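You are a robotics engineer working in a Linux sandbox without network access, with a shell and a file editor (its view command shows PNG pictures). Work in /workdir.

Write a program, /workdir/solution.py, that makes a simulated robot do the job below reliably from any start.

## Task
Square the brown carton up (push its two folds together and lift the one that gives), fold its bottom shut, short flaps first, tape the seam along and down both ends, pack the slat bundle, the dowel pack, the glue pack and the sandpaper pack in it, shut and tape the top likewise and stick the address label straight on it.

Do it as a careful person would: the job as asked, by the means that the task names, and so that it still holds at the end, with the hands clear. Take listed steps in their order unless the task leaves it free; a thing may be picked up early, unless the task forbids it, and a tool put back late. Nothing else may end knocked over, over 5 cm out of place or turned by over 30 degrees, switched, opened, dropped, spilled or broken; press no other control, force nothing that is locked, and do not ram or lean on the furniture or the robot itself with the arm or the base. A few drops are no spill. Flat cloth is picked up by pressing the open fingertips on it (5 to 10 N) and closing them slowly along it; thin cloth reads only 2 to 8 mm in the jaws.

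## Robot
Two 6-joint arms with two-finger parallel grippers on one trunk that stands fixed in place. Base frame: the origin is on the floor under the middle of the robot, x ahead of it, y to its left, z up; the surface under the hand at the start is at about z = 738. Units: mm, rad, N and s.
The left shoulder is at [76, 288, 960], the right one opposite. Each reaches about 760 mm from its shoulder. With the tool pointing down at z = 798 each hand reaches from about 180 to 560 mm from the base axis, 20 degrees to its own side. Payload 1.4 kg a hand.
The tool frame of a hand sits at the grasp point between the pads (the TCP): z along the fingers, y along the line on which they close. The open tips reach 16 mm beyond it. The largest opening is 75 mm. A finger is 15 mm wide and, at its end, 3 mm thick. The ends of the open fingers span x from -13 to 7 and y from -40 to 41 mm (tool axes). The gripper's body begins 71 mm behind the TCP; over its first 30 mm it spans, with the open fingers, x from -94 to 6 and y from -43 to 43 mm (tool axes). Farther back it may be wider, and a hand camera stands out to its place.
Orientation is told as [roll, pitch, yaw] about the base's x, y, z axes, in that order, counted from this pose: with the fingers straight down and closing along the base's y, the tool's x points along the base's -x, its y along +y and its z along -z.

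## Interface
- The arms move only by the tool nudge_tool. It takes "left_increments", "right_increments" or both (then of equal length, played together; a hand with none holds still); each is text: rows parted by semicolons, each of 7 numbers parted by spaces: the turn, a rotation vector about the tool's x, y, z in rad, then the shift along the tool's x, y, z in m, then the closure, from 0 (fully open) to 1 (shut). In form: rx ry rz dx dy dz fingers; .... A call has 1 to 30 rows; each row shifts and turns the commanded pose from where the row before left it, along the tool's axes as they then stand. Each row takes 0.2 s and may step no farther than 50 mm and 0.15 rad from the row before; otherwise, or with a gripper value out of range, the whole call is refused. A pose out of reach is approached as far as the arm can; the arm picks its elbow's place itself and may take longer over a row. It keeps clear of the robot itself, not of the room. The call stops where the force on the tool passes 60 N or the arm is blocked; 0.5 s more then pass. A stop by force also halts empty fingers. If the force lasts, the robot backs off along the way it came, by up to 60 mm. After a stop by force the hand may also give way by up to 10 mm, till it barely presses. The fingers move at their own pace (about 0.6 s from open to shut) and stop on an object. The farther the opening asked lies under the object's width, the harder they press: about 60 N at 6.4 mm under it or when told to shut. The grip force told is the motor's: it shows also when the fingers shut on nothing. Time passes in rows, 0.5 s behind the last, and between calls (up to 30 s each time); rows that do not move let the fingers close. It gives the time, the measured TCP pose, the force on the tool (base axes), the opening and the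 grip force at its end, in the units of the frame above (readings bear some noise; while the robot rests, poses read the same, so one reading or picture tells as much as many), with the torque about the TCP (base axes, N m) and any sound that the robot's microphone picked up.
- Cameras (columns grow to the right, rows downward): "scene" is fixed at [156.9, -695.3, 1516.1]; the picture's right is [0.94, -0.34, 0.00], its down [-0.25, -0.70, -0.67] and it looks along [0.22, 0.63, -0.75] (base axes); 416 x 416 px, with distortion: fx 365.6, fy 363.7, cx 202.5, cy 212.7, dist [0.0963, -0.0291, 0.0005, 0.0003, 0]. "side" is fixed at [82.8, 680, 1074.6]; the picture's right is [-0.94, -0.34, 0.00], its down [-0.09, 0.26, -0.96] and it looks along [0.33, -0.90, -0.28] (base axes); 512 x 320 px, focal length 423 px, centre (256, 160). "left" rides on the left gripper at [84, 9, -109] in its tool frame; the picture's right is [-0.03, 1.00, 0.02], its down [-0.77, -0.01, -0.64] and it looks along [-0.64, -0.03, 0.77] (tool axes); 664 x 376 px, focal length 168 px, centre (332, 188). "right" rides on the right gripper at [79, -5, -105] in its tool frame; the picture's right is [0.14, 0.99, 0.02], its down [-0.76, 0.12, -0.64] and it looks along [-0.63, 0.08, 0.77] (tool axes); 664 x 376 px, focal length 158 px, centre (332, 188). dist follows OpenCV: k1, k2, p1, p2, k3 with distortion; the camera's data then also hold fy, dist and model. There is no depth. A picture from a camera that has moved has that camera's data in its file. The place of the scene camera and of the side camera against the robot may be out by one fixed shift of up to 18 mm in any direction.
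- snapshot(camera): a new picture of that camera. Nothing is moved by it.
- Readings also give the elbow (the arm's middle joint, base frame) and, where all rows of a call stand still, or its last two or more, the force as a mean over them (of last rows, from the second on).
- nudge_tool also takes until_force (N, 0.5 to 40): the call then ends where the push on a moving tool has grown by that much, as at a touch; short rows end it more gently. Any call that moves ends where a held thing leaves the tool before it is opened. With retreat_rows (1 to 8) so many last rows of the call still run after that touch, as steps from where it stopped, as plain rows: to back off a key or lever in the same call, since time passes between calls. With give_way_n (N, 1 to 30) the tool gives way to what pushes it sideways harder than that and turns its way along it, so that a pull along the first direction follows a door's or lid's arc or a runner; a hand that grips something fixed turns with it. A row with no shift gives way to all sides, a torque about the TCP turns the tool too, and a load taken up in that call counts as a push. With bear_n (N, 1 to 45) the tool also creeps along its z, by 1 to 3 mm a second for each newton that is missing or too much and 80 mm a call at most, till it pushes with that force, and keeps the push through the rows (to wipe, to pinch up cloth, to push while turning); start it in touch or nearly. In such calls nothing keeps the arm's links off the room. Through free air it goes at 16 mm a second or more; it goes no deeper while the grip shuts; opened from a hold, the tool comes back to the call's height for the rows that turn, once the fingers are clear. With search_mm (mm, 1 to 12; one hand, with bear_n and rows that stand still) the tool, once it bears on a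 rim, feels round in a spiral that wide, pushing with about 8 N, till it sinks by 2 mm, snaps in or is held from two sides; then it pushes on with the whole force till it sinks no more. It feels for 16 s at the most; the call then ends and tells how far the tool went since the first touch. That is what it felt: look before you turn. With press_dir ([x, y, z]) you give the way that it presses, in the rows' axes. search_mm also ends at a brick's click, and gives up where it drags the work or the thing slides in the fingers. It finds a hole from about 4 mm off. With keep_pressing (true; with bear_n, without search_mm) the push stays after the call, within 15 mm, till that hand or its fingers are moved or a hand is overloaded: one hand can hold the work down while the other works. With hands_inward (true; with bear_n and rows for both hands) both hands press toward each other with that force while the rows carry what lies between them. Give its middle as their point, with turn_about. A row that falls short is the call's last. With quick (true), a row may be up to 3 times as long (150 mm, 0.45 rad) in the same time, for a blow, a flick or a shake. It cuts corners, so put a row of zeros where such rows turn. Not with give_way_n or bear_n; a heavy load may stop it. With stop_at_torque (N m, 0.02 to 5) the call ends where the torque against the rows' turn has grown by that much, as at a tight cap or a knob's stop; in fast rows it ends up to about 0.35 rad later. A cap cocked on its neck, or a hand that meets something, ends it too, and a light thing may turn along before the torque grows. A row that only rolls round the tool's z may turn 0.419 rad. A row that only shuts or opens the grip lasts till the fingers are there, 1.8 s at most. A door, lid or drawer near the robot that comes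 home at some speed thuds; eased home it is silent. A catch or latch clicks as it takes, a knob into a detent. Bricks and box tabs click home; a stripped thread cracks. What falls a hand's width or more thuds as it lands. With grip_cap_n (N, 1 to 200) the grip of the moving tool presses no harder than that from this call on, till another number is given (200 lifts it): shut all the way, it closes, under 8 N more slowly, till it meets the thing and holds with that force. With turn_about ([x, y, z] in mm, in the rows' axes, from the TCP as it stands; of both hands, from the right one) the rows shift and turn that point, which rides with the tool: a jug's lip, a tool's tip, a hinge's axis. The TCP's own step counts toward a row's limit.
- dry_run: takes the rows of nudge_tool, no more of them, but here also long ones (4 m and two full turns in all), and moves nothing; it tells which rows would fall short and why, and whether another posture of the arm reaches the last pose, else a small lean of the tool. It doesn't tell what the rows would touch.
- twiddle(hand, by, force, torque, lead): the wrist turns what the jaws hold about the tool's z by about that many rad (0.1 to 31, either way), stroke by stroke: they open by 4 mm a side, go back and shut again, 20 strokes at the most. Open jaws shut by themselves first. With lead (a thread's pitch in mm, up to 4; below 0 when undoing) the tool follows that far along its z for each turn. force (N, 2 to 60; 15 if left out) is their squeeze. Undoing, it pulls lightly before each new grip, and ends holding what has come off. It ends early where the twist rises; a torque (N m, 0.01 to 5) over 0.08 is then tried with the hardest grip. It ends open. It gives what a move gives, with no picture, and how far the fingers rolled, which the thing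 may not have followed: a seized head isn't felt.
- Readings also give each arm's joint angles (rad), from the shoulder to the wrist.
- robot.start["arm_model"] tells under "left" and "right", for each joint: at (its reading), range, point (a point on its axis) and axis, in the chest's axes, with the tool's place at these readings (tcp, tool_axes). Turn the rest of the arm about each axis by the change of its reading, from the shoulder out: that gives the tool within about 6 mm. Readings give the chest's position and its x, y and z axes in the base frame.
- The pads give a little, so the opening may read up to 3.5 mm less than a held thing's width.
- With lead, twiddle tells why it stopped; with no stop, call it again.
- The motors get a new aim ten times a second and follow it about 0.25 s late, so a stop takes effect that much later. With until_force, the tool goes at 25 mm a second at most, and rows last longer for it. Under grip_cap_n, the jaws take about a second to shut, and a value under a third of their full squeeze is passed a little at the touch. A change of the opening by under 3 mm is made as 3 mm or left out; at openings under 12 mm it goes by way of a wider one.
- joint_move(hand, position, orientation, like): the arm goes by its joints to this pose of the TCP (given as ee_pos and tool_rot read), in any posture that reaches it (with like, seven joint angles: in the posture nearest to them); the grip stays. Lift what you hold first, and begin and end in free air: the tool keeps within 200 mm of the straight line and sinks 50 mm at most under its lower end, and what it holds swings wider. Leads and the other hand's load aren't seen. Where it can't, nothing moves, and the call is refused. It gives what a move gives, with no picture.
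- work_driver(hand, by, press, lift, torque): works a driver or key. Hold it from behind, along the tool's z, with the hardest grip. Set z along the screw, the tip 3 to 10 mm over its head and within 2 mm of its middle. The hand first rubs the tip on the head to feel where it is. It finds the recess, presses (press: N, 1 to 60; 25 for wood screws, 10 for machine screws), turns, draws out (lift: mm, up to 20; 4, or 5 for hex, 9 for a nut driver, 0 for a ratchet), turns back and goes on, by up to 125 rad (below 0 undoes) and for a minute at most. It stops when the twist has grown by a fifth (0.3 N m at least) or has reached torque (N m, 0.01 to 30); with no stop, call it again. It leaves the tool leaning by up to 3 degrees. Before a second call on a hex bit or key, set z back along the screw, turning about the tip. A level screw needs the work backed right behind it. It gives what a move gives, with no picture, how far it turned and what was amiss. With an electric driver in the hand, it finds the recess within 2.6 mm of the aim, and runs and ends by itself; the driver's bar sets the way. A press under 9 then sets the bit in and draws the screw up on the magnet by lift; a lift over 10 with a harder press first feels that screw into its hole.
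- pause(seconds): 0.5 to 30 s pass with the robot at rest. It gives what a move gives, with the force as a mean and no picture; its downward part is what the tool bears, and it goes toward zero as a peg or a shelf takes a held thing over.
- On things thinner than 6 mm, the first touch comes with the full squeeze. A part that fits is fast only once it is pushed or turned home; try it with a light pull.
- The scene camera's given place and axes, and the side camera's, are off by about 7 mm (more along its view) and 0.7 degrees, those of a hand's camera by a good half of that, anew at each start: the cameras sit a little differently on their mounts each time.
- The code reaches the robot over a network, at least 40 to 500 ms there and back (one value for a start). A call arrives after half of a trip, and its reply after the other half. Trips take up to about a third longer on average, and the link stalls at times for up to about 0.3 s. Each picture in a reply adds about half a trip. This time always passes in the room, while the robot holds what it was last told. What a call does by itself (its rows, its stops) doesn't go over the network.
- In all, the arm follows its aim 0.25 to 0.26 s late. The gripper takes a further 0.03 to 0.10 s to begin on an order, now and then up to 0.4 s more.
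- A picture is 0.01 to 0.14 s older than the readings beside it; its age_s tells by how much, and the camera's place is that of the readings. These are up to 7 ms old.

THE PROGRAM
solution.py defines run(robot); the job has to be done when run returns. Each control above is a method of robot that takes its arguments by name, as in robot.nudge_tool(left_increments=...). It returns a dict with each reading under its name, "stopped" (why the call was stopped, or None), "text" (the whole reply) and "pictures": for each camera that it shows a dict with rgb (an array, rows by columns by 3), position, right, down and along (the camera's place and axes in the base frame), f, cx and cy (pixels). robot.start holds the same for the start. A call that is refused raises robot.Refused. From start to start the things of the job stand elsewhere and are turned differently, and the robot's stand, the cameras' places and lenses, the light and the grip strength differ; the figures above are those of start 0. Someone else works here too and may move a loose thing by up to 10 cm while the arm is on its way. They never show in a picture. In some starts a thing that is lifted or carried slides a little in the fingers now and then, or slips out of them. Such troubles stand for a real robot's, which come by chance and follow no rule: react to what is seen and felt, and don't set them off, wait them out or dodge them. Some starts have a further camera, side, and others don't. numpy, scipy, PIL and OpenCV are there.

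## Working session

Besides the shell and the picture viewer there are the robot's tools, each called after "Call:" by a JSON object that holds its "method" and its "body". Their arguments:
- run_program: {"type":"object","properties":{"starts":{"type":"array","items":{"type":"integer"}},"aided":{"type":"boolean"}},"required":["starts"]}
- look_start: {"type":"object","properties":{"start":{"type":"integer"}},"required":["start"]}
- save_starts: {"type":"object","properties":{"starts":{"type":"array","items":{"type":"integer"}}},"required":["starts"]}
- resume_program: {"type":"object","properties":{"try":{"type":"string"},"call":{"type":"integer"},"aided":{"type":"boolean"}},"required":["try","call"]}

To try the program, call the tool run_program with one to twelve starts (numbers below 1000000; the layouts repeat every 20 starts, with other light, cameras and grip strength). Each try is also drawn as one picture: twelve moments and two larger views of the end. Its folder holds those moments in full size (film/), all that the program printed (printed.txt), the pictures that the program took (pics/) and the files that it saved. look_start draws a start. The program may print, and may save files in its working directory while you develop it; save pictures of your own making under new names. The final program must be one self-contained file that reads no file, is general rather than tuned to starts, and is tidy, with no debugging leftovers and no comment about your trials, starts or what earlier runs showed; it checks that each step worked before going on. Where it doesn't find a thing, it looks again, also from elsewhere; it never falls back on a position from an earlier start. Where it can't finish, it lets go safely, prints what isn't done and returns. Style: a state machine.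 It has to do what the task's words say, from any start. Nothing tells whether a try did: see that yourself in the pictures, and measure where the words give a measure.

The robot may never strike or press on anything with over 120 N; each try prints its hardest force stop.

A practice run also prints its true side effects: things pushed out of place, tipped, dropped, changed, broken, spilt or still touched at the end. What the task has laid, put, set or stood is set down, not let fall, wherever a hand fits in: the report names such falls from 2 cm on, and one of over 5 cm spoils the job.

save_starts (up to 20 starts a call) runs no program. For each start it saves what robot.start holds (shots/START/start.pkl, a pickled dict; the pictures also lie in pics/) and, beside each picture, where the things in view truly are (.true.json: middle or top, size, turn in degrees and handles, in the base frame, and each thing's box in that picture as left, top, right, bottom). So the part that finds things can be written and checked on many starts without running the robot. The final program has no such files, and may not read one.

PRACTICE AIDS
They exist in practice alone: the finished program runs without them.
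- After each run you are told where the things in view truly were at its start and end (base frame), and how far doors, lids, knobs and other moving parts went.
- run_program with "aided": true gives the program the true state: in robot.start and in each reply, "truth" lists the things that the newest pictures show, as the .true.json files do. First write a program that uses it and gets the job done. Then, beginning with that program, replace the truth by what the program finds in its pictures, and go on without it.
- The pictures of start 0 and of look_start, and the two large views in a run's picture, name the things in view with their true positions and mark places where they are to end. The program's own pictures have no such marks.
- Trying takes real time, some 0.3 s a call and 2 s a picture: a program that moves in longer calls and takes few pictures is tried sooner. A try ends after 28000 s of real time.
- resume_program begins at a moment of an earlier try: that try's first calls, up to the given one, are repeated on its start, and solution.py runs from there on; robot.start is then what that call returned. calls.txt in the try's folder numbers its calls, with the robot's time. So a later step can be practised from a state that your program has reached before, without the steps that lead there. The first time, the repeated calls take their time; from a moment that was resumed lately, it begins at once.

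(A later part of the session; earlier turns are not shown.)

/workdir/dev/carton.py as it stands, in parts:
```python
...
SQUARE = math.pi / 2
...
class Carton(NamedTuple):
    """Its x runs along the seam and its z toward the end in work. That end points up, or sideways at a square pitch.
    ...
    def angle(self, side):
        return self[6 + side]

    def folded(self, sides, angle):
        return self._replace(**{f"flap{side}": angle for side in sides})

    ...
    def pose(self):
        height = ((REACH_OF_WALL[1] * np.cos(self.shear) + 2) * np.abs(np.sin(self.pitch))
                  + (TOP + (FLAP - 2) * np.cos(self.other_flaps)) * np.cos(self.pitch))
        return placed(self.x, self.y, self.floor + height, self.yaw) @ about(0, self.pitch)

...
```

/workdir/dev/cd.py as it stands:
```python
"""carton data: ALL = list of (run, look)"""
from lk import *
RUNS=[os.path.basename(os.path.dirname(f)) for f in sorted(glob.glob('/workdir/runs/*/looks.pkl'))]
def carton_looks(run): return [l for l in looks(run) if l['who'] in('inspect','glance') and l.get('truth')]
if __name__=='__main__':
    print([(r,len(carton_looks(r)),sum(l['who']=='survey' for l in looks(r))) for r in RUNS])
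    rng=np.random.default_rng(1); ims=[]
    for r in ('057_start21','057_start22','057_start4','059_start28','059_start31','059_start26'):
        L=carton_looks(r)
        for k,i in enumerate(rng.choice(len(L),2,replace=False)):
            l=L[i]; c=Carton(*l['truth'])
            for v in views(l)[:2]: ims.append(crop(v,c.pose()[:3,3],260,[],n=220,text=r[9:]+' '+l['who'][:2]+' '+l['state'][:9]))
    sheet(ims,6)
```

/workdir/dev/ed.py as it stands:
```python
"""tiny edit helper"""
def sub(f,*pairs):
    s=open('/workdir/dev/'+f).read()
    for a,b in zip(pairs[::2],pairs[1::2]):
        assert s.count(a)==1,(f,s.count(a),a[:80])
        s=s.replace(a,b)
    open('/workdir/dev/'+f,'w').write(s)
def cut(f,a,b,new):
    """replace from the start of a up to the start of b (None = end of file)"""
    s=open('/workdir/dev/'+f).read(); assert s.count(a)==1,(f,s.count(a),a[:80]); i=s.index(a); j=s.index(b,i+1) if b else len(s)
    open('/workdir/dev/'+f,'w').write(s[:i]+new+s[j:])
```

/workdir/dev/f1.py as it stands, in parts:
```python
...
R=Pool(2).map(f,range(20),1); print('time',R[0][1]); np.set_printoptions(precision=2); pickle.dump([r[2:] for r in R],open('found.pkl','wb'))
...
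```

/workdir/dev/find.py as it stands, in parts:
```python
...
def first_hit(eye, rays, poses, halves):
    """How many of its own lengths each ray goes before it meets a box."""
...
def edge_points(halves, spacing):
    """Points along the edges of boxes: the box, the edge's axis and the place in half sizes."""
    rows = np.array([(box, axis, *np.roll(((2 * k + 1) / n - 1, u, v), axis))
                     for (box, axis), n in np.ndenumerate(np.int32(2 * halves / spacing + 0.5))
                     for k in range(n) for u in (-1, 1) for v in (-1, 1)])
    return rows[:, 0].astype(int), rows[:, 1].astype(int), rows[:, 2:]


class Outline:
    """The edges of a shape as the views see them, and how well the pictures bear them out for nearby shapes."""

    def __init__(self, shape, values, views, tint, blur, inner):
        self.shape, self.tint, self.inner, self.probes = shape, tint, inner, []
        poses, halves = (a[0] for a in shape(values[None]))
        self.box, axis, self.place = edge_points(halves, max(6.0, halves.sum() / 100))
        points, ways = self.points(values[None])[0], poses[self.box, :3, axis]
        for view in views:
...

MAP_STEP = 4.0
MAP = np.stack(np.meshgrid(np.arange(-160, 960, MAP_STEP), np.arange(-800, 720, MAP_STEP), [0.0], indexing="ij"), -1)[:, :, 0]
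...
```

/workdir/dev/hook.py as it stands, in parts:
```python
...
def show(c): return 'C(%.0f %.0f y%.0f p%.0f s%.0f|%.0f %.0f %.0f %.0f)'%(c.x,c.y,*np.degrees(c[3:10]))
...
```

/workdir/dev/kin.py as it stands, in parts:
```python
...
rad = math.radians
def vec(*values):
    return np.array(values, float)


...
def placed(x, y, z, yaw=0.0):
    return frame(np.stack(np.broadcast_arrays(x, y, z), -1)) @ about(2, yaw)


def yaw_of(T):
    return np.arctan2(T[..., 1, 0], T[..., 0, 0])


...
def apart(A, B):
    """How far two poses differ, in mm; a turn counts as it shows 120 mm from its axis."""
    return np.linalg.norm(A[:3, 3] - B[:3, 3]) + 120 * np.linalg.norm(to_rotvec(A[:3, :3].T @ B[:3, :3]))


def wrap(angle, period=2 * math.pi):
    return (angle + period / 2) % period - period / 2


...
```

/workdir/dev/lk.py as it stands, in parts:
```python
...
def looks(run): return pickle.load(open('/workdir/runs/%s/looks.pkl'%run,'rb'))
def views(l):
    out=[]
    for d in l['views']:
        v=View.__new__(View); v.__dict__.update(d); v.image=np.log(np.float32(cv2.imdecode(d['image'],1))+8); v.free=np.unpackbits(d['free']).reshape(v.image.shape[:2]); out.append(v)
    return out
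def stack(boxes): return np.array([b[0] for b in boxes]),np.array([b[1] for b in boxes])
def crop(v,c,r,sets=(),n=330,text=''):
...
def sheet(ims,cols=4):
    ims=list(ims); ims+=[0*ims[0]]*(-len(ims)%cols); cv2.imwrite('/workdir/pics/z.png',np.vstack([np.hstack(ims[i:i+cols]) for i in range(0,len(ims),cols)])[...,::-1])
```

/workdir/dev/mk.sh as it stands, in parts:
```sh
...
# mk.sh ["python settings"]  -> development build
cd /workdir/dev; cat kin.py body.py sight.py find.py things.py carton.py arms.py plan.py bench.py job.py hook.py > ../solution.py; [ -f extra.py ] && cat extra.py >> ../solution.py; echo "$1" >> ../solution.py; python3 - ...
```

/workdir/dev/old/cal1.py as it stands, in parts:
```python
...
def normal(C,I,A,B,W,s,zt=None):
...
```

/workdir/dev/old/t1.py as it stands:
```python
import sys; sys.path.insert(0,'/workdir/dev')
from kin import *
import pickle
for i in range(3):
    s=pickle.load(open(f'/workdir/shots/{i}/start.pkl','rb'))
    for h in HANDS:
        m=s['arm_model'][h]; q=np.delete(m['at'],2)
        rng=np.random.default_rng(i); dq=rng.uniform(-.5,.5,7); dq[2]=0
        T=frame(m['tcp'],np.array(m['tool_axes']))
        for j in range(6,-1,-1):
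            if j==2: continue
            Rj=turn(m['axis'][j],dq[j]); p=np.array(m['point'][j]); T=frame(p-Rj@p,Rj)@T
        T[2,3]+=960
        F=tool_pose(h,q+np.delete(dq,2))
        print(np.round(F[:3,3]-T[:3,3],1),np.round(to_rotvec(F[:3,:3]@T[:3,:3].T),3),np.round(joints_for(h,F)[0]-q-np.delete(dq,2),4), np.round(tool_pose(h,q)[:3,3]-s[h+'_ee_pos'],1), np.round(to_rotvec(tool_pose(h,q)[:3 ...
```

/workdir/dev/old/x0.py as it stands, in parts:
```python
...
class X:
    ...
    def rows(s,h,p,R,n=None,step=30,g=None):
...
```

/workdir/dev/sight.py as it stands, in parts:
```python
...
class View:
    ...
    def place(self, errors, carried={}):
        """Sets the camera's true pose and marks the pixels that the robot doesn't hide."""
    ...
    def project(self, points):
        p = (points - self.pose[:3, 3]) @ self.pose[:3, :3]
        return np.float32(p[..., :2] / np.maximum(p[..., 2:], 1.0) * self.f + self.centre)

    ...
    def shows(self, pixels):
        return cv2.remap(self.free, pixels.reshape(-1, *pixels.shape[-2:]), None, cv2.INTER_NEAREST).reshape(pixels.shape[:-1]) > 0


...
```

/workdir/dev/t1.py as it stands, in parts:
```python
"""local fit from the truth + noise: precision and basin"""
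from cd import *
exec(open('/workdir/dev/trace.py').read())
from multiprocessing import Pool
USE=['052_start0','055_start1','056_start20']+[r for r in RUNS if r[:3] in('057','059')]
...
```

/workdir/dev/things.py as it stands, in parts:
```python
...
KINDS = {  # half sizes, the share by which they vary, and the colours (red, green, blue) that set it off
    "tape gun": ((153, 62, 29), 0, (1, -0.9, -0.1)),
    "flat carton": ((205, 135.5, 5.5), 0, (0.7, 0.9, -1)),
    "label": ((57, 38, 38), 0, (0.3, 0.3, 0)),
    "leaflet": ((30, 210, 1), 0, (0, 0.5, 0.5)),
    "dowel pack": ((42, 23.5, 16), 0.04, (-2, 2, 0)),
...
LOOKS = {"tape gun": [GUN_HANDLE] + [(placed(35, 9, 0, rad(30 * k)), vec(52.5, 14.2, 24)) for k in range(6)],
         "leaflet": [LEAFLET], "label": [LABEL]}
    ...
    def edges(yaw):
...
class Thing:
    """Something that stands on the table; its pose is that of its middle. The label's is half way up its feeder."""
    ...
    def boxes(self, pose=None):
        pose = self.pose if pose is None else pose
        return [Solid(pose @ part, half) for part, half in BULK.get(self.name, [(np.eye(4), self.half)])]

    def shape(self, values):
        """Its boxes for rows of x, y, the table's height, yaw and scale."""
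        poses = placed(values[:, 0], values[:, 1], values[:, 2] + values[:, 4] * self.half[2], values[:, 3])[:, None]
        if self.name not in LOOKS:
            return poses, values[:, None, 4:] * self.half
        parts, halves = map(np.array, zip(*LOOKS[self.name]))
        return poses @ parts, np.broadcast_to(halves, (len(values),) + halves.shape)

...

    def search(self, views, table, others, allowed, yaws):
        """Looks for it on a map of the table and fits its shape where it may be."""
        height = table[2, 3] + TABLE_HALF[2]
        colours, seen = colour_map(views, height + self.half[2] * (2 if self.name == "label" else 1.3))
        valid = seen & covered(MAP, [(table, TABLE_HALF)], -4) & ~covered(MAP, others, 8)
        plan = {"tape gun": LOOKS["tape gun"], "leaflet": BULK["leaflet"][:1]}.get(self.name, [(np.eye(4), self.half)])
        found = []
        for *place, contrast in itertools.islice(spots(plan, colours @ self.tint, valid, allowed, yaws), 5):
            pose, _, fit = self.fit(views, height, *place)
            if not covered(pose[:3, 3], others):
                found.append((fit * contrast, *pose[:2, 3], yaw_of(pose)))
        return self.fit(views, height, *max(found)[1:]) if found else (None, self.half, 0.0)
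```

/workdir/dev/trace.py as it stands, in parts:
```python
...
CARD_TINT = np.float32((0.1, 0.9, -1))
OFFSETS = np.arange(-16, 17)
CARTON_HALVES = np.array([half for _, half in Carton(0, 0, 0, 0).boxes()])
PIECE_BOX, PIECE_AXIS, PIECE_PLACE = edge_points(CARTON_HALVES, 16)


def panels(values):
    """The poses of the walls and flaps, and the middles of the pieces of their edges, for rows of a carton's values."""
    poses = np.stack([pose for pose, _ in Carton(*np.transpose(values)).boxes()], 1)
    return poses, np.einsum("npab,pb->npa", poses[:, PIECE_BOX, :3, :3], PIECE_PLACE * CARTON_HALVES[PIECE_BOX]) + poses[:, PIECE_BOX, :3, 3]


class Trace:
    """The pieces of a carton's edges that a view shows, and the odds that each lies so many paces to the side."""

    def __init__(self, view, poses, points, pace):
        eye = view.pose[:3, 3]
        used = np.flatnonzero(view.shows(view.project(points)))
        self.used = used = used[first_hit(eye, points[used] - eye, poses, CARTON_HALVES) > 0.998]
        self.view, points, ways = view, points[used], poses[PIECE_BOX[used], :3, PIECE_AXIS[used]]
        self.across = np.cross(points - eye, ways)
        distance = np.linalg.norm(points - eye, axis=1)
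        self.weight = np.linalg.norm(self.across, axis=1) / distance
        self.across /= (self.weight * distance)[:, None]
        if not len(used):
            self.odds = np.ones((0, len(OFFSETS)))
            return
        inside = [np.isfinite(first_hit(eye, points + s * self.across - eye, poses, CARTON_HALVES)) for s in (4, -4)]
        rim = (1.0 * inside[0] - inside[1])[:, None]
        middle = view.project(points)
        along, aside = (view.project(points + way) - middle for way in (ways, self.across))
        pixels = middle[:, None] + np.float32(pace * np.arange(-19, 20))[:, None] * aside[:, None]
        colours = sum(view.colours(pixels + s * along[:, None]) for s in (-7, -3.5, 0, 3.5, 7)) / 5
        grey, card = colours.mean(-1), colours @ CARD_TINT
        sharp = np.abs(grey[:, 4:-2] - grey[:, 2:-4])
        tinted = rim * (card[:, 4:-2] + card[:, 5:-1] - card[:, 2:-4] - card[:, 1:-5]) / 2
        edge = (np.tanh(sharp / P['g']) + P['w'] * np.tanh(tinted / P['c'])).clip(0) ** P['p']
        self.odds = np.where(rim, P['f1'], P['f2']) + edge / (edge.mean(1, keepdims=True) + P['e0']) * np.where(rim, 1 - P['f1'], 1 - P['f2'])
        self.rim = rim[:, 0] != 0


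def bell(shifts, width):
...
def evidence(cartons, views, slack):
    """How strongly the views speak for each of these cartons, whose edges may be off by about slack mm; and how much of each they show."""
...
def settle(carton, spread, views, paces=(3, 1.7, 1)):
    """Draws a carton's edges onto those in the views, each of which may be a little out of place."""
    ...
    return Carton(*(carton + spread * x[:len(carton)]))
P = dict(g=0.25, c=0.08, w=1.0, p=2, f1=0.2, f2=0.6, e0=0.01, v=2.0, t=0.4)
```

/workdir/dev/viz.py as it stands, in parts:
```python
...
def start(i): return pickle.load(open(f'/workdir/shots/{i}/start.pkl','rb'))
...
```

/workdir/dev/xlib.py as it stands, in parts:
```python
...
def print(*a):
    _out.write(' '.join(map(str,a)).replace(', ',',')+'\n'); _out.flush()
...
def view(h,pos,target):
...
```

```bash
cd /workdir/dev; python3 - <<'EOF'
from ed import *
sub('trace.py','''np.einsum("npab,pb->npa", poses[:, PIECE_BOX, :3, :3], PIECE_PLACE * CARTON_HALVES[PIECE_BOX]) + poses[:, PIECE_BOX, :3, 3]''',
'''np.einsum("npab,pb->npa", poses[:, PIECE_BOX, :3], np.c_[PIECE_PLACE * CARTON_HALVES[PIECE_BOX], np.ones(len(PIECE_BOX))])''')
EOF
time python3 t1.py
```

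```text
0 {} in xy 2.2/4.7 yaw 0.2/0.6 sh 0.3/0.9 fl 1.6/3.6 bad 0/128 q 0.45/0.60 | gl xy 2.1/3.9 yaw 0.3/0.7 sh 0.5/1.1 fl 1.7/3.5 bad 0/134 q 0.47/0.64 | 0.02s
1 {} in xy 2.3/4.8 yaw 0.2/0.7 sh 0.4/0.9 fl 2.5/13.5 bad 1/128 q 0.44/0.59 | gl xy 2.2/4.6 yaw 0.3/0.8 sh 0.5/1.3 fl 3.1/13.1 bad 1/134 q 0.47/0.64 | 0.02s
real	0m8.869s
user	0m16.553s
sys	0m0.542s
```

```bash
cd /workdir/dev; python3 - <<'EOF'
from ed import *
sub('trace.py','''P = dict(''','''

def leeway(carton, reach):
    """How far each of a carton's values may be off, if its place may be off by reach mm."""
    shear = 0.02 if carton.other_flaps else min(reach / 90, 0.4) if carton.pitch else 0.06
    return vec(reach, reach, 1.5, reach / 200, 0, shear, *[0.03 if carton.pitch else 0.14] * 4, 0)


def fit_carton(guess, views, reach, tries):
    """The carton that fits the views best, from so many starts round a guess, and how well it fits."""
    rng, spread = np.random.default_rng(0), leeway(guess, reach)
    best = lambda cartons, slack: cartons[evidence(cartons, views, slack)[0].argmax()]
    starts = [guess] + [Carton(*(guess + spread * rng.normal(size=len(guess)) * (np.arange(len(guess)) < 6))) for _ in range(tries)]
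    carton = best([settle(guess, leeway(guess, 10), views)]
                  + [settle(start, leeway(guess, 40), views, (9, 6, 3.5, 2)) for start in starts[:tries]], 3.0)
    for side in (1, 3, 0, 2) if tries and not carton.pitch else ():
        carton = best([carton] + [carton.folded([side], angle) for angle in np.radians(range(-14, 95 if side % 2 else 130, 7))], 3.5)
    carton = settle(carton._replace(floor=guess.floor), leeway(guess, 10), views, (1.7, 1))
    support, shown = evidence([carton], views, 2.5)[:, 0]
    return carton._replace(floor=guess.floor), support / (shown + 10)
P = dict(''')
EOF
cat > t2.py <<'EOF'
"""fit from the real priors (kick: extra displacement)"""
from t1 import *
def one(a):
    r,kick,reach,tries,pp=a; P.update(pp); cv2.setNumThreads(1); rng=np.random.default_rng(0); out=[]
    for i,l in enumerate(carton_looks(r)):
        ins=l['who']=='inspect'
        if 'TILT' in l['note'] or kick and (not ins or i%3): continue
        t=Carton(*l['truth']); g=Carton(*l['prior']); g=g._replace(floor=g.floor+3*(r<'058')); vs=views(l); a=rng.uniform(0,7)
        g=g._replace(x=g.x+kick*np.cos(a),y=g.y+kick*np.sin(a),yaw=g.yaw+kick/200*rng.uniform(-1,1)); t0=time.process_time()
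        c,q=fit_carton(g,vs,reach,tries if ins else 0); d=np.array(c)-t; d[3]=wrap(d[3],math.pi); d[[6+k for k in l['miss']]]=0
        out.append((ins,t.pitch>0,np.hypot(*d[:2]),abs(np.degrees(d[3])),abs(np.degrees(d[5])),np.abs(np.degrees(d[6:10])).max(),q,time.process_time()-t0))
        if (out[-1][2]>8 or out[-1][4]>4 or out[-1][5]>10 or q<.35): print('  ',r[:3],r[9:],l['call'],l['who'][:2],show(c),show(t),'q%.2f'%q,'prior off %.0f'%apart(g.place(),t.place()),flush=True)
    return out
def test(kick,reach,tries,**pp):
    with Pool(2) as p: R=np.array(sum(p.map(one,[(r,kick,reach,tries,pp) for r in USE],1),[]))
    for w in(1,0):
        S=R[R[:,0]==w]
        if len(S): print(['gl','in'][w],' '.join('%s %.1f/%.1f'%(n,*np.percentile(S[:,k],(50,90))) for n,k in(('xy',2),('yaw',3),('sh',4),('fl',5))),'bad %d/%d'%((S[:,2]>8).sum(),len(S)),'q %.2f/%.2f'%tuple(np.percentile(S[:,6],(5,50))),'%.2fs'%S[:,7].mean())
if __name__=='__main__':
    test(0,30,8); test(120,90,60)
EOF
time python3 t2.py
```

```text
   052 0 74 in C(418 -126 y-79 p90 s88|1 -1 0 -0) C(331 -144 y-78 p90 s88|-0 0 0 0) q0.19 prior off 177
   059 26 181 in C(371 156 y-79 p90 s55|0 0 1 -0) C(366 145 y-81 p90 s74|-0 0 0 0) q0.03 prior off 68
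   059 26 195 in C(373 157 y-79 p90 s55|0 -1 1 -0) C(366 145 y-81 p90 s74|-0 0 0 0) q0.02 prior off 69
   059 26 209 in C(372 157 y-79 p90 s55|0 -1 1 -0) C(366 145 y-81 p90 s74|-0 0 0 0) q0.02 prior off 69
   059 26 223 in C(370 155 y-79 p90 s55|-0 -2 -0 -0) C(366 145 y-81 p90 s74|-0 0 0 0) q0.02 prior off 69
   059 26 237 in C(369 154 y-79 p90 s55|0 -1 -0 -0) C(366 145 y-81 p90 s75|-0 0 0 0) q0.04 prior off 69
   059 26 251 in C(371 156 y-79 p90 s56|0 -1 1 -0) C(366 145 y-81 p90 s75|-0 0 0 0) q0.02 prior off 69
   057 4 305 in C(413 -69 y-61 p0 s0|96 -9 27 1) C(410 -69 y-60 p0 s0|73 -7 26 1) q0.63 prior off 92
   059 26 265 in C(399 181 y-81 p90 s36|-0 2 1 1) C(366 145 y-81 p90 s75|-0 0 0 0) q-0.08 prior off 69
   059 26 279 in C(371 157 y-79 p90 s55|-0 0 -1 -0) C(366 145 y-81 p90 s75|-0 0 0 0) q0.00 prior off 69
   057 4 319 in C(377 -8 y-65 p0 s3|99 -8 19 2) C(373 -8 y-65 p0 s4|73 -7 26 1) q0.49 prior off 10
   059 26 293 in C(397 181 y-81 p90 s37|-0 4 -1 0) C(366 145 y-81 p90 s75|-0 0 0 0) q-0.07 prior off 70
   059 26 307 in C(398 180 y-81 p90 s36|-0 3 -1 -0) C(366 145 y-81 p90 s75|-0 0 0 0) q-0.08 prior off 70
   057 4 348 in C(376 -9 y-65 p0 s3|99 -8 20 0) C(373 -10 y-65 p0 s4|75 -7 26 -0) q0.50 prior off 12
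   059 31 219 in C(356 24 y-64 p0 s1|11 -6 65 1) C(356 22 y-64 p0 s1|25 -4 66 0) q0.60 prior off 32
   059 28 295 in C(379 7 y-63 p0 s1|89 46 121 53) C(379 9 y-63 p0 s2|96 45 91 53) q0.54 prior off 2
   059 28 356 in C(380 8 y-63 p0 s2|104 89 126 90) C(380 8 y-63 p0 s2|96 88 91 90) q0.61 prior off 3
   059 28 369 in C(367 -1 y32 p0 s2|86 88 84 88) C(368 -1 y32 p0 s2|96 88 91 90) q0.51 prior off 15
   059 28 380 in C(371 -0 y119 p0 s2|90 85 119 91) C(371 -3 y120 p0 s2|96 88 91 90) q0.74 prior off 13
   059 31 320 in C(338 -18 y-60 p0 s3|123 25 97 41) C(336 -18 y-60 p0 s2|94 25 97 41) q0.70 prior off 21
   059 28 424 in C(374 -8 y-60 p0 s2|90 89 126 88) C(373 -7 y-60 p0 s2|91 90 96 88) q0.59 prior off 7
   059 31 395 gl C(361 -15 y-65 p0 s2|93 90 86 95) C(359 -13 y-65 p0 s2|93 47 97 53) q0.75 prior off 8
   059 31 419 in C(438 28 y-44 p0 s-7|94 21 97 44) C(447 44 y-34 p0 s2|93 37 96 52) q0.26 prior off 170
   059 31 426 in C(448 43 y-34 p0 s1|130 37 96 53) C(447 44 y-34 p0 s2|93 37 96 52) q0.53 prior off 0
   059 31 440 gl C(466 54 y-37 p0 s3|92 89 96 97) C(460 52 y-38 p0 s2|93 46 96 53) q0.69 prior off 25
   059 31 467 gl C(463 49 y-38 p0 s1|93 90 86 95) C(462 49 y-38 p0 s2|93 46 96 53) q0.62 prior off 5
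   059 28 643 in C(378 -16 y-59 p0 s0|83 2 83 90) C(378 -16 y-59 p0 s-0|84 5 84 25) q0.62 prior off 5
   059 28 746 in C(386 -11 y-61 p0 s0|104 91 106 90) C(385 -11 y-61 p0 s-0|90 90 90 90) q0.67 prior off 2
   059 28 752 gl C(385 -10 y-61 p0 s-1|89 88 89 105) C(385 -11 y-61 p0 s-0|90 90 90 90) q0.60 prior off 0
   059 28 771 in C(378 4 y118 p0 s-0|126 91 126 91) C(379 5 y118 p0 s-0|90 90 90 90) q0.66 prior off 16
   059 28 816 in C(380 4 y-63 p0 s-0|88 90 126 90) C(380 4 y-63 p0 s-0|90 90 90 90) q0.64 prior off 2
in xy 2.1/5.6 yaw 0.2/0.9 sh 0.4/1.0 fl 2.1/14.0 bad 12/141 q 0.02/0.59 0.52s
gl xy 2.1/4.1 yaw 0.4/0.7 sh 0.5/1.1 fl 2.2/4.4 bad 0/148 q 0.46/0.62 0.04s
   059 26 181 in C(554 178 y-79 p90 s72|-0 3 4 1) C(366 145 y-81 p90 s74|-0 0 0 0) q-0.01 prior off 215
   059 26 307 in C(182 113 y-82 p90 s75|0 0 0 0) C(366 145 y-81 p90 s75|-0 0 0 0) q0.18 prior off 168
   059 28 295 in C(379 7 y-63 p0 s1|89 46 125 53) C(379 9 y-63 p0 s2|96 45 91 53) q0.54 prior off 185
   059 28 356 in C(380 8 y-63 p0 s2|111 89 126 90) C(380 8 y-63 p0 s2|96 88 91 90) q0.61 prior off 192
   059 31 419 in C(448 44 y-34 p0 s1|127 37 97 42) C(447 44 y-34 p0 s2|93 37 96 52) q0.61 prior off 227
   059 28 643 in C(378 -16 y-59 p0 s0|83 2 83 90) C(378 -16 y-59 p0 s-0|84 5 84 25) q0.61 prior off 134
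   059 28 771 in C(378 4 y118 p0 s-0|126 91 126 91) C(379 5 y118 p0 s-0|90 90 90 90) q0.66 prior off 141
   059 28 816 in C(380 4 y-63 p0 s-0|89 90 126 90) C(380 4 y-63 p0 s-0|90 90 90 90) q0.64 prior off 136
in xy 2.1/5.0 yaw 0.2/0.9 sh 0.5/0.9 fl 2.2/34.4 bad 2/46 q 0.42/0.61 2.17s
real	1m42.002s
user	3m1.556s
sys	0m0.470s
```

```bash
cd /workdir/dev; python3 - <<'EOF'
from ed import *
sub('trace.py','''        inside = [np.isfinite''','''        sights = (points - eye) / distance[:, None]
        beside, apart = np.abs(self.across @ sights.T) * distance[:, None], cdist(sights, sights) * distance[:, None]
        alike = (1 - beside / P['d']).clip(0) * (1 - apart / (16 * self.weight[:, None] + 1)).clip(0) * (self.across @ self.across.T) ** 8
        self.weight /= alike.sum(1)
        inside = [np.isfinite''',
'''    best = lambda cartons, slack: cartons[evidence(cartons, views, slack)[0].argmax()]''',
'''    best = lambda cartons, slack: cartons[np.argmax(evidence(cartons, views, slack)[0] + P['m'] * np.eye(len(cartons))[0])]''',
'''    carton = best([settle(guess''','''    if guess.pitch and not guess.other_flaps:
        starts[2::2] = [start._replace(shear=rad(rng.uniform(0, 88))) for start in starts[2::2]]
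    carton = best([settle(guess''',
'''        carton = best([carton] + [carton.folded([side], angle) for angle in np.radians(range(-14, 95 if side % 2 else 130, 7))], 3.5)''',
'''        if side % 2 or max(carton.flap1, carton.flap3) < rad(15):
            carton = best([carton] + [carton.folded([side], angle) for angle in np.radians(range(-12, 95 if side % 2 else 115, 5))], 3.0)''',
'''    carton = settle(carton._replace(floor=guess.floor), leeway(guess, 10), views, (1.7, 1))''','''    carton = settle(carton._replace(floor=guess.floor), leeway(guess, 10), views, (1.7, 1))''',
'P = dict(','P = dict(d=9, m=2.0, ')
sub('t2.py',"d[[6+k for k in l['miss']]]=0","d[[6+k for k in l['miss']]]=0\n        if max(t.flap1,t.flap3)>.3: d[[6,8]]=0\n        if l['state']=='tape' and not ins: d[6:10]=0",
"        c,q=fit_carton","        if P.get('flap'):\n            if not ins or t.pitch: continue\n            s=rng.choice((1,3) if max(t.flap1,t.flap3)>.26 else (0,2)); g=g.folded([s],t.angle(s)+rad(28 if t.angle(s)<1.1 else -35))\n        c,q=fit_carton","test(0,30,8); test(120,90,60)","test(0,30,10); test(0,30,10,flap=1)",
"q<.35): print(","q<.35) and not(r=='059_start26' and 190<l['call']<310): print(")
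EOF
time python3 t2.py
```

```text
   052 0 74 in C(418 -126 y-79 p90 s88|0 -1 0 -0) C(331 -144 y-78 p90 s88|-0 0 0 0) q0.15 prior off 177
   057 4 305 in C(413 -69 y-61 p0 s0|97 -9 27 1) C(410 -69 y-60 p0 s0|73 -7 26 1) q0.68 prior off 92
in xy 2.2/4.6 yaw 0.2/0.7 sh 0.4/0.9 fl 1.6/3.3 bad 2/141 q 0.49/0.63 1.23s
gl xy 2.1/4.0 yaw 0.3/0.7 sh 0.4/1.2 fl 1.7/3.7 bad 0/148 q 0.50/0.65 0.07s
   057 4 305 in C(413 -69 y-61 p0 s0|97 -9 27 1) C(410 -69 y-60 p0 s0|73 -7 26 1) q0.68 prior off 92
   059 31 186 in C(369 -0 y-64 p0 s-1|8 -7 35 6) C(369 -1 y-64 p0 s-1|-0 -4 25 0) q0.64 prior off 7
in xy 1.7/3.4 yaw 0.2/0.7 sh 0.3/0.9 fl 2.0/4.6 bad 0/86 q 0.52/0.65 1.57s
real	2m48.838s
user	5m24.388s
sys	0m0.641s
```

```bash
cd /workdir/dev; mkdir -p old; cp find.py things.py trace.py old/; cat > /tmp/e.py <<'EOF'
import sys; sys.path.insert(0,'/workdir/dev')
from ed import *
cut('find.py','class Outline:','MAP_STEP = 4.0','''OFFSETS = np.arange(-16, 17)
VIEW_PLAY = 2.0                         # mm by which a view may be out of place


def bell(shifts, width):
    return np.exp(-0.5 * ((OFFSETS - np.reshape(shifts, (-1, 1))) / width) ** 2) / (math.sqrt(2 * math.pi) * width)


class Trace(NamedTuple):
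    """The pieces of a shape's edges that a view shows, and the odds that each lies so many paces across its way."""
    pieces: np.ndarray
    across: np.ndarray = np.zeros((0, 3))
    weight: np.ndarray = np.zeros(0)
    odds: np.ndarray = np.zeros((0, len(OFFSETS)))


class Shape:
    """Boxes whose poses and half sizes follow from rows of values. Its tint sets it off from what lies behind it."""

    def __init__(self, boxes, example, tint, spacing, inner_edges):
        self.boxes, self.tint, self.spacing, self.inner_edges = boxes, np.float32(tint), spacing, inner_edges
        self.box, self.axis, self.place = edge_points(boxes(np.array([example]))[1][0], spacing)

    def build(self, rows):
        """For each row, the boxes' poses and half sizes and the middles of the pieces of their edges."""
        poses, halves = self.boxes(np.array(rows))
        own = poses[:, self.box]
        return poses, halves, np.einsum("npab,npb->npa", own[..., :3, :3], self.place * halves[:, self.box]) + own[..., :3, 3]

    def trace(self, view, poses, halves, points, pace):
        eye = view.pose[:3, 3]
        hit = lambda places: first_hit(eye, places - eye, poses, halves)
        ways = poses[self.box, :3, self.axis]
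        distance = np.linalg.norm(points - eye, axis=1, keepdims=True)
        across = np.cross((points - eye) / distance, ways)
        weight = np.linalg.norm(across, axis=1, keepdims=True)
        across /= weight
        pieces = np.flatnonzero(view.shows(view.project(points)))
        pieces = pieces[hit(points[pieces]) > 0.998]
        rim = sum(s * np.isfinite(hit(points[pieces] + 4 * s * across[pieces])) for s in (1, -1))
        if not self.inner_edges:
            outer = (rim != 0) & np.isinf(hit(points[pieces] - rim[:, None] * across[pieces]))
            pieces, rim = pieces[outer], rim[outer]
        if not len(pieces):
            return Trace(pieces)
        points, ways, distance, across, weight = (a[pieces] for a in (points, ways, distance, across, weight))
        middle, sights, rim = view.project(points)[:, None], (points - eye) / distance, rim[:, None]
        along, aside = (view.project(points + way)[:, None] - middle for way in (ways, across))
        pixels = middle + np.float32(pace * np.arange(-18, 19))[:, None] * aside
        colours = sum(view.colours(pixels + k * self.spacing / 4.6 * along) for k in range(-2, 3)) / 5
        grey, tint = colours.mean(-1), colours @ self.tint
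        edge = (np.tanh(4 * np.abs(grey[:, 3:-1] - grey[:, 1:-3]))
                + np.tanh(rim * (tint[:, 4:] + tint[:, 3:-1] - tint[:, 1:-3] - tint[:, :-4]))).clip(0) ** 2
        missing = np.where(rim, 0.2, 0.6)
        # Pieces that lie over one another in the picture share their weight.
        overlap = ((1 - np.abs(across @ sights.T) * distance / 9).clip(0) * (across @ across.T) ** 8
                   * (1 - cdist(sights, sights) * distance / (self.spacing * weight + 1)).clip(0))
        return Trace(pieces, across, weight[:, 0] / overlap.sum(1), missing + (1 - missing) * edge / (edge.mean(1, keepdims=True) + 0.01))

    def evidence(self, rows, views, slack=2.5):
        """How strongly the views speak for each row, with edges that may be off by slack mm: in all, and for each piece seen."""
        pace, totals = slack / 2, []
        for parts in zip(*self.build(rows)):
            traces = [self.trace(view, *parts, pace) for view in views]
            totals.append(np.sum([(t.weight @ np.log(t.odds @ bell(0, 2)[0]), t.weight.sum()) for t in traces], 0))
        total, seen = np.transpose(totals)
        return total, total / (seen + 8)

    def settle(self, values, spread, views, paces=(3, 1.7, 1)):
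        """Draws the edges onto those in the views, and gives the values that do so."""
        count = len(values)
        values, spread, x = np.array(values), np.array(spread), np.zeros(count + 3 * len(views))
        for pace in paces:
            poses, halves, points = self.build(values + spread * (x[:count] + 0.01 * np.eye(count + 1, count, -1)))
            traces = [self.trace(view, poses[0], halves[0], points[0], pace) for view in views]
            slopes = np.vstack([np.c_[np.einsum("kpa,pa->pk", points[1:, t.pieces] - points[0, t.pieces], t.across) / 0.01,
                                      np.kron(own, VIEW_PLAY * t.across)] for t, own in zip(traces, np.eye(len(views)))]) / pace
            odds, weight, first = np.vstack([t.odds for t in traces]), 0.4 * np.hstack([t.weight for t in traces]), x.copy()
            for width in np.geomspace(3.5, 1.6, 10):
                shifts = slopes @ (x - first)
                shares, misses = (odds - 0.1) * bell(shifts, width), (OFFSETS - shifts[:, None]) / width
                total = shares.sum(1) + 0.1
                pull = (shares * misses).sum(1) / total
                firmness = np.clip(1 + pull ** 2 - ((shares * misses ** 2).sum(1) + 0.1) / total, 0.25, 1)
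                x += np.linalg.solve(slopes.T * (weight * firmness) @ slopes / width ** 2 + np.eye(len(x)), slopes.T @ (weight * pull) / width - x)
        return values + spread * x[:count]


''')
cut('things.py','    def shape(self, values)','    def search(self','''    def looks(self, rows):
        """Its boxes for rows of x, y, the table's height, yaw and scale."""
        poses = placed(rows[:, 0], rows[:, 1], rows[:, 2] + rows[:, 4] * self.half[2], rows[:, 3])[:, None]
        parts, halves = map(np.array, zip(*LOOKS.get(self.name, [(np.eye(4), self.half)])))
        return poses @ parts, rows[:, None, 4:] * halves

    def fit(self, views, height, x, y, yaw):
        """Fits its shape near a place, and at first sight its size too; gives its pose, half sizes and how well it fits."""
        size, guess = self.half.max(), (x, y, height, yaw, 1)
        shape = Shape(self.looks, guess, P['k'] * self.tint, 10 if size < 200 else 16, False)
        spread = 8 + size / 12, 8 + size / 12, 1.5, 0.03 + 10 / size, 0 if self.clarity else KINDS[self.name][1]
        values = shape.settle(guess, spread, views, (4.5, 3, 2, 1.4, 1))
        x, y, _, yaw, scale = values
        return placed(x, y, height + scale * self.half[2], yaw), scale * self.half, shape.evidence([values], views, 3.0)[1][0]

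''')
open('/workdir/dev/things.py','a').write("P=dict(k=2.0)\n")
open('/workdir/dev/carton.py','a').write('''
    def leeway(self, reach):
        """How far each of its values may be off, if its place may be off by reach mm."""
        shear = 0.02 if self.other_flaps else min(reach / 90, 0.4) if self.pitch else 0.06
        return vec(reach, reach, 1.5, reach / 200, 0, shear, *[0.03 if self.pitch else 0.14] * 4, 0)

    def fit(self, views, reach, tries):
        """The carton near this one that fits the views best, and how well. With tries, its place and flaps are searched for."""
        rng, shape = np.random.default_rng(0), CARTON_SHAPE
        best = lambda rows: Carton(*rows[np.argmax(shape.evidence(rows, views, 3.0)[0] + 2 * np.eye(len(rows))[0])])._replace(floor=self.floor)
        starts = self + self.leeway(reach) * rng.normal(size=(tries, len(self))) * (np.arange(len(self)) < 6)
        if self.pitch and not self.other_flaps:
            starts[::2, 5] = np.radians(rng.uniform(0, 88, len(starts[::2])))
        carton = best([shape.settle(self, self.leeway(10), views)] + [shape.settle(start, self.leeway(40), views, (9, 6, 3.5, 2)) for start in starts])
        for side in (1, 3, 0, 2) if tries and not self.pitch else ():
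            if side % 2 or max(carton.flap1, carton.flap3) < rad(15):
                carton = best([carton] + [carton.folded([side], rad(angle)) for angle in range(-12, 95 if side % 2 else 115, 6)])
        carton = Carton(*shape.settle(carton, self.leeway(10), views, (1.7, 1)))
        return carton._replace(floor=self.floor), shape.evidence([carton], views)[1][0]


def carton_panels(rows):
    poses, halves = zip(*Carton(*rows.T).boxes())
    return np.stack(poses, 1), np.tile(halves, (len(rows), 1, 1))


CARTON_SHAPE = Shape(carton_panels, Carton(0, 0, 0, 0), (0.6, 5.6, -6.2), 16, True)
''')
sub('t2.py','from t1 import *',"from cd import *\nfrom multiprocessing import Pool\nUSE=['052_start0','055_start1','056_start20']+[r for r in RUNS if r[:3]=='057' or r>'059']",'fit_carton(g,vs','g.fit(vs')
EOF
python3 /tmp/e.py; rm trace.py t1.py; cat sv.py | head -14; cat f1.py | head -20; cat > t3.py <<'EOF'
"""thing looks: accuracy of the local fit"""
from cd import *
P.update(eval('dict(%s)'%','.join(sys.argv[1:]))); R={}
for r in RUNS:
    if r<'056': continue
    for l in looks(r):
        if l['who']!='thing' or not l['truth']: continue
        t=Thing(l['name']); t.half=l['half']; t.clarity=1; T=l['truth']; b=l['prior']; h=b[2,3]-t.half[2]+3*(r<'058')
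        if np.linalg.norm(b[:2,3]-T['centre'][:2])>16: continue
        p,_,q=t.fit(views(l),h,*b[:2,3],yaw_of(b)); R.setdefault((t.name,len(l['views'])>1),[]).append((np.linalg.norm(p[:2,3]-T['centre'][:2]),abs(np.degrees(wrap(yaw_of(p)-rad(T['yaw']),SQUARE))),q))
for k,v in sorted(R.items()): v=np.array(v); print(k,len(v),'xy %.1f/%.1f yaw %.1f/%.1f q %.2f/%.2f'%(np.median(v[:,0]),v[:,0].max(),np.median(v[:,1]),v[:,1].max(),v[:,2].min(),np.median(v[:,2])))
EOF
sed -i 's/^P.update/P=globals().get("P",{}); P.update/' t3.py; python3 t3.py; ./mk.sh ""; echo; python3 t3.py
```

```text
"""survey data loader"""
import pickle,sys,time,glob,os
DEBUG=lambda *a:None
exec(''.join(open('/workdir/dev/%s.py'%n).read() for n in('kin','body','sight','find','things') ))
np.set_printoptions(precision=1,suppress=True,linewidth=200)
def load(i):
    D,tr=pickle.load(open(glob.glob('/workdir/runs/04[89]_start%d/survey.pkl'%i)[0],'rb')); V=[]
    for d in D: v=View.__new__(View); v.__dict__.update(d); v.image=np.log(np.float32(v.rgb)+8); v.joints={h:q-JOINT_FLEX*weight_torques(MIDDLE_POSTURE) for h,q in v.joints.items()}; V.append(v)
    import json
    for f in glob.glob('/workdir/shots/%d/pics/*.true.json'%i):
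        for t in json.load(open(f))['things']: tr.setdefault(t['name'],t)
    return V,tr
def crop(v,c,r,sets=(),n=330):
    """view v re-centred on c; sets = [(poses,halves,colour)]"""
from sv import *
from multiprocessing import Pool
cv2.setNumThreads(1)
C=pickle.load(open('cal.pkl','rb'))
def f(i):
    V,tr=load(i); e,z=C[i]; V=[v.place(e) for v in V]; others=[]; o={}; t=time.time(); table=find_table(V,z); L=apply(inverse(table),MAP); th={}
    for n in KINDS:
        k=th[n]=Thing(n); yaws=yaw_of(table)+np.radians({'tape gun':range(-90,91,10),'flat carton':range(-132,-47,6),'label':range(-40,41,10),'leaflet':range(-21,22,3)}.get(n,range(0,180,12)))
        k.pose,k.half,q=k.search(V,table,others,{'leaflet':L[...,0]>50,'label':L[...,1]<50}.get(n,True),yaws); others+=k.boxes(); T,size=true(tr,n)
        if T is not None: o[n]=np.r_[(inverse(T)@k.pose)[:2,3],np.degrees(wrap(yaw_of(k.pose)-yaw_of(T),math.pi)),(2*k.half-size)*(n in PACKS),q,q]
    return o,time.time()-t,table,{n:(k.pose,k.half) for n,k in th.items()}
R=Pool(2).map(f,range(20),1); print('time',R[0][1]); np.set_printoptions(precision=2); pickle.dump([r[2:] for r in R],open('found.pkl','wb'))
print([(round(np.degrees(yaw_of(r[2]))),round(r[2][:3,3]@r[2][:3,0]-372)) for r in R])
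for n in KINDS:
    I=[i for i in range(20) if n in R[i][0]]; A=np.array([R[i][0][n] for i in I]); m=np.median(A,0); bad=(np.abs(A)[:,:3]>(12,12,6)).any(1); bad[np.abs(A[:,:2]).sum(1).argmin()]=False
    print(n,len(A),'med',m[:6].round(1),'sd',A[~bad].std(0)[:6].round(1),'c/fit',m[6:],A[~bad].min(0)[6:])
    for i,a in list(zip(np.array(I)[bad],A[bad]))[:6]: print('    bad',i,a[:6].round(),a[6:])
('dowel pack', False) 16 xy 3.5/9.5 yaw 0.3/1.6 q 0.30/0.42
('dowel pack', True) 1 xy 3.4/3.4 yaw 0.0/0.0 q 0.35/0.35
('glue pack', False) 22 xy 5.1/17.1 yaw 0.4/1.5 q 0.22/0.49
('glue pack', True) 1 xy 2.0/2.0 yaw 0.0/0.0 q 0.38/0.38
('label', True) 3 xy 3.5/4.6 yaw 0.5/0.8 q 0.40/0.56
('sandpaper pack', False) 19 xy 2.1/4.5 yaw 0.3/1.6 q 0.37/0.43
('sandpaper pack', True) 3 xy 2.9/3.2 yaw 0.0/0.9 q 0.40/0.45
('slat bundle', False) 19 xy 2.8/4.2 yaw 0.2/0.7 q 0.51/0.59
('tape gun', False) 10 xy 1.5/3.7 yaw 1.0/2.1 q 0.27/0.32
('tape gun', True) 9 xy 2.7/7.5 yaw 0.4/1.1 q 0.29/0.32

('dowel pack', False) 16 xy 3.3/9.3 yaw 0.3/0.9 q 0.68/0.84
('dowel pack', True) 1 xy 4.0/4.0 yaw 0.5/0.5 q 0.60/0.60
('glue pack', False) 22 xy 5.1/16.7 yaw 0.2/1.3 q 0.36/0.83
('glue pack', True) 1 xy 0.9/0.9 yaw 0.3/0.3 q 0.87/0.87
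('label', True) 3 xy 3.3/6.0 yaw 0.5/0.9 q 0.91/1.08
('sandpaper pack', False) 19 xy 1.8/4.5 yaw 0.3/0.7 q 0.69/0.85
('sandpaper pack', True) 3 xy 2.8/3.0 yaw 0.1/0.8 q 0.79/0.95
('slat bundle', False) 19 xy 2.5/3.7 yaw 0.2/0.8 q 0.91/1.02
('tape gun', False) 10 xy 15.6/17.3 yaw 0.7/3.2 q 0.38/0.45
('tape gun', True) 9 xy 1.7/5.6 yaw 0.4/0.7 q 0.55/0.64
```

```bash
cd /workdir/dev; cat > /tmp/a.py <<'EOF'
import sys; sys.path.insert(0,'/workdir/dev')
from cd import *
ims=[]; n={}
for r in RUNS[::-1]:
    if r<'056': continue
    for l in looks(r):
        if l['who']!='thing' or not l['truth']: continue
        t=Thing(l['name']); t.half=l['half']; t.clarity=1; T=l['truth']; b=l['prior']; h=b[2,3]-t.half[2]+3*(r<'058')
        if np.linalg.norm(b[:2,3]-T['centre'][:2])>16 or n.get((r,t.name),0)>=1+(t.name=='tape gun'): continue
        V=views(l); p,_,q=t.fit(V,h,*b[:2,3],yaw_of(b)); e=np.linalg.norm(p[:2,3]-T['centre'][:2])
        if e>7 or t.name=='tape gun' and len(V)>1 and r=='059_start28':
            n[r,t.name]=n.get((r,t.name),0)+1; tp=placed(*T['centre'],rad(T['yaw'])); parts=LOOKS.get(t.name)
            ims.append(crop(V[0],p[:3,3],170 if parts else 80,[([(p@a,b) for a,b in parts or [(np.eye(4),t.half)]],(0,255,0)),([(tp@a,b) for a,b in parts or [(np.eye(4),vec(*T['size'])/2)]],(0,255,255))],n=320,text='%s %.0f'%(r,e))); print(r,t.name,2*t.half,T['size'],'floor err %.0f'%(h-T['foot_top_z'][0]))
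sheet(ims[:8],4)
EOF
python3 /tmp/a.py
```

```text
059_start31 tape gun [306 124 58] [307.0, 125.0, 58.0] floor err -1
059_start31 tape gun [306 124 58] [307.0, 125.0, 58.0] floor err -1
059_start28 glue pack [101 37 32] [107.0, 39.0, 33.0] floor err 0
059_start28 tape gun [306 124 58] [307.0, 125.0, 58.0] floor err 0
059_start28 tape gun [306 124 58] [307.0, 125.0, 58.0] floor err 0
057_start4 glue pack [112 41 35] [115.0, 42.0, 36.0] floor err -1
057_start4 dowel pack [90 50 34] [89.0, 50.0, 34.0] floor err -1
057_start21 glue pack [101 37 32] [113.0, 41.0, 35.0] floor err -3
056_start21 glue pack [100 37 31] [113.0, 41.0, 35.0] floor err -3
```

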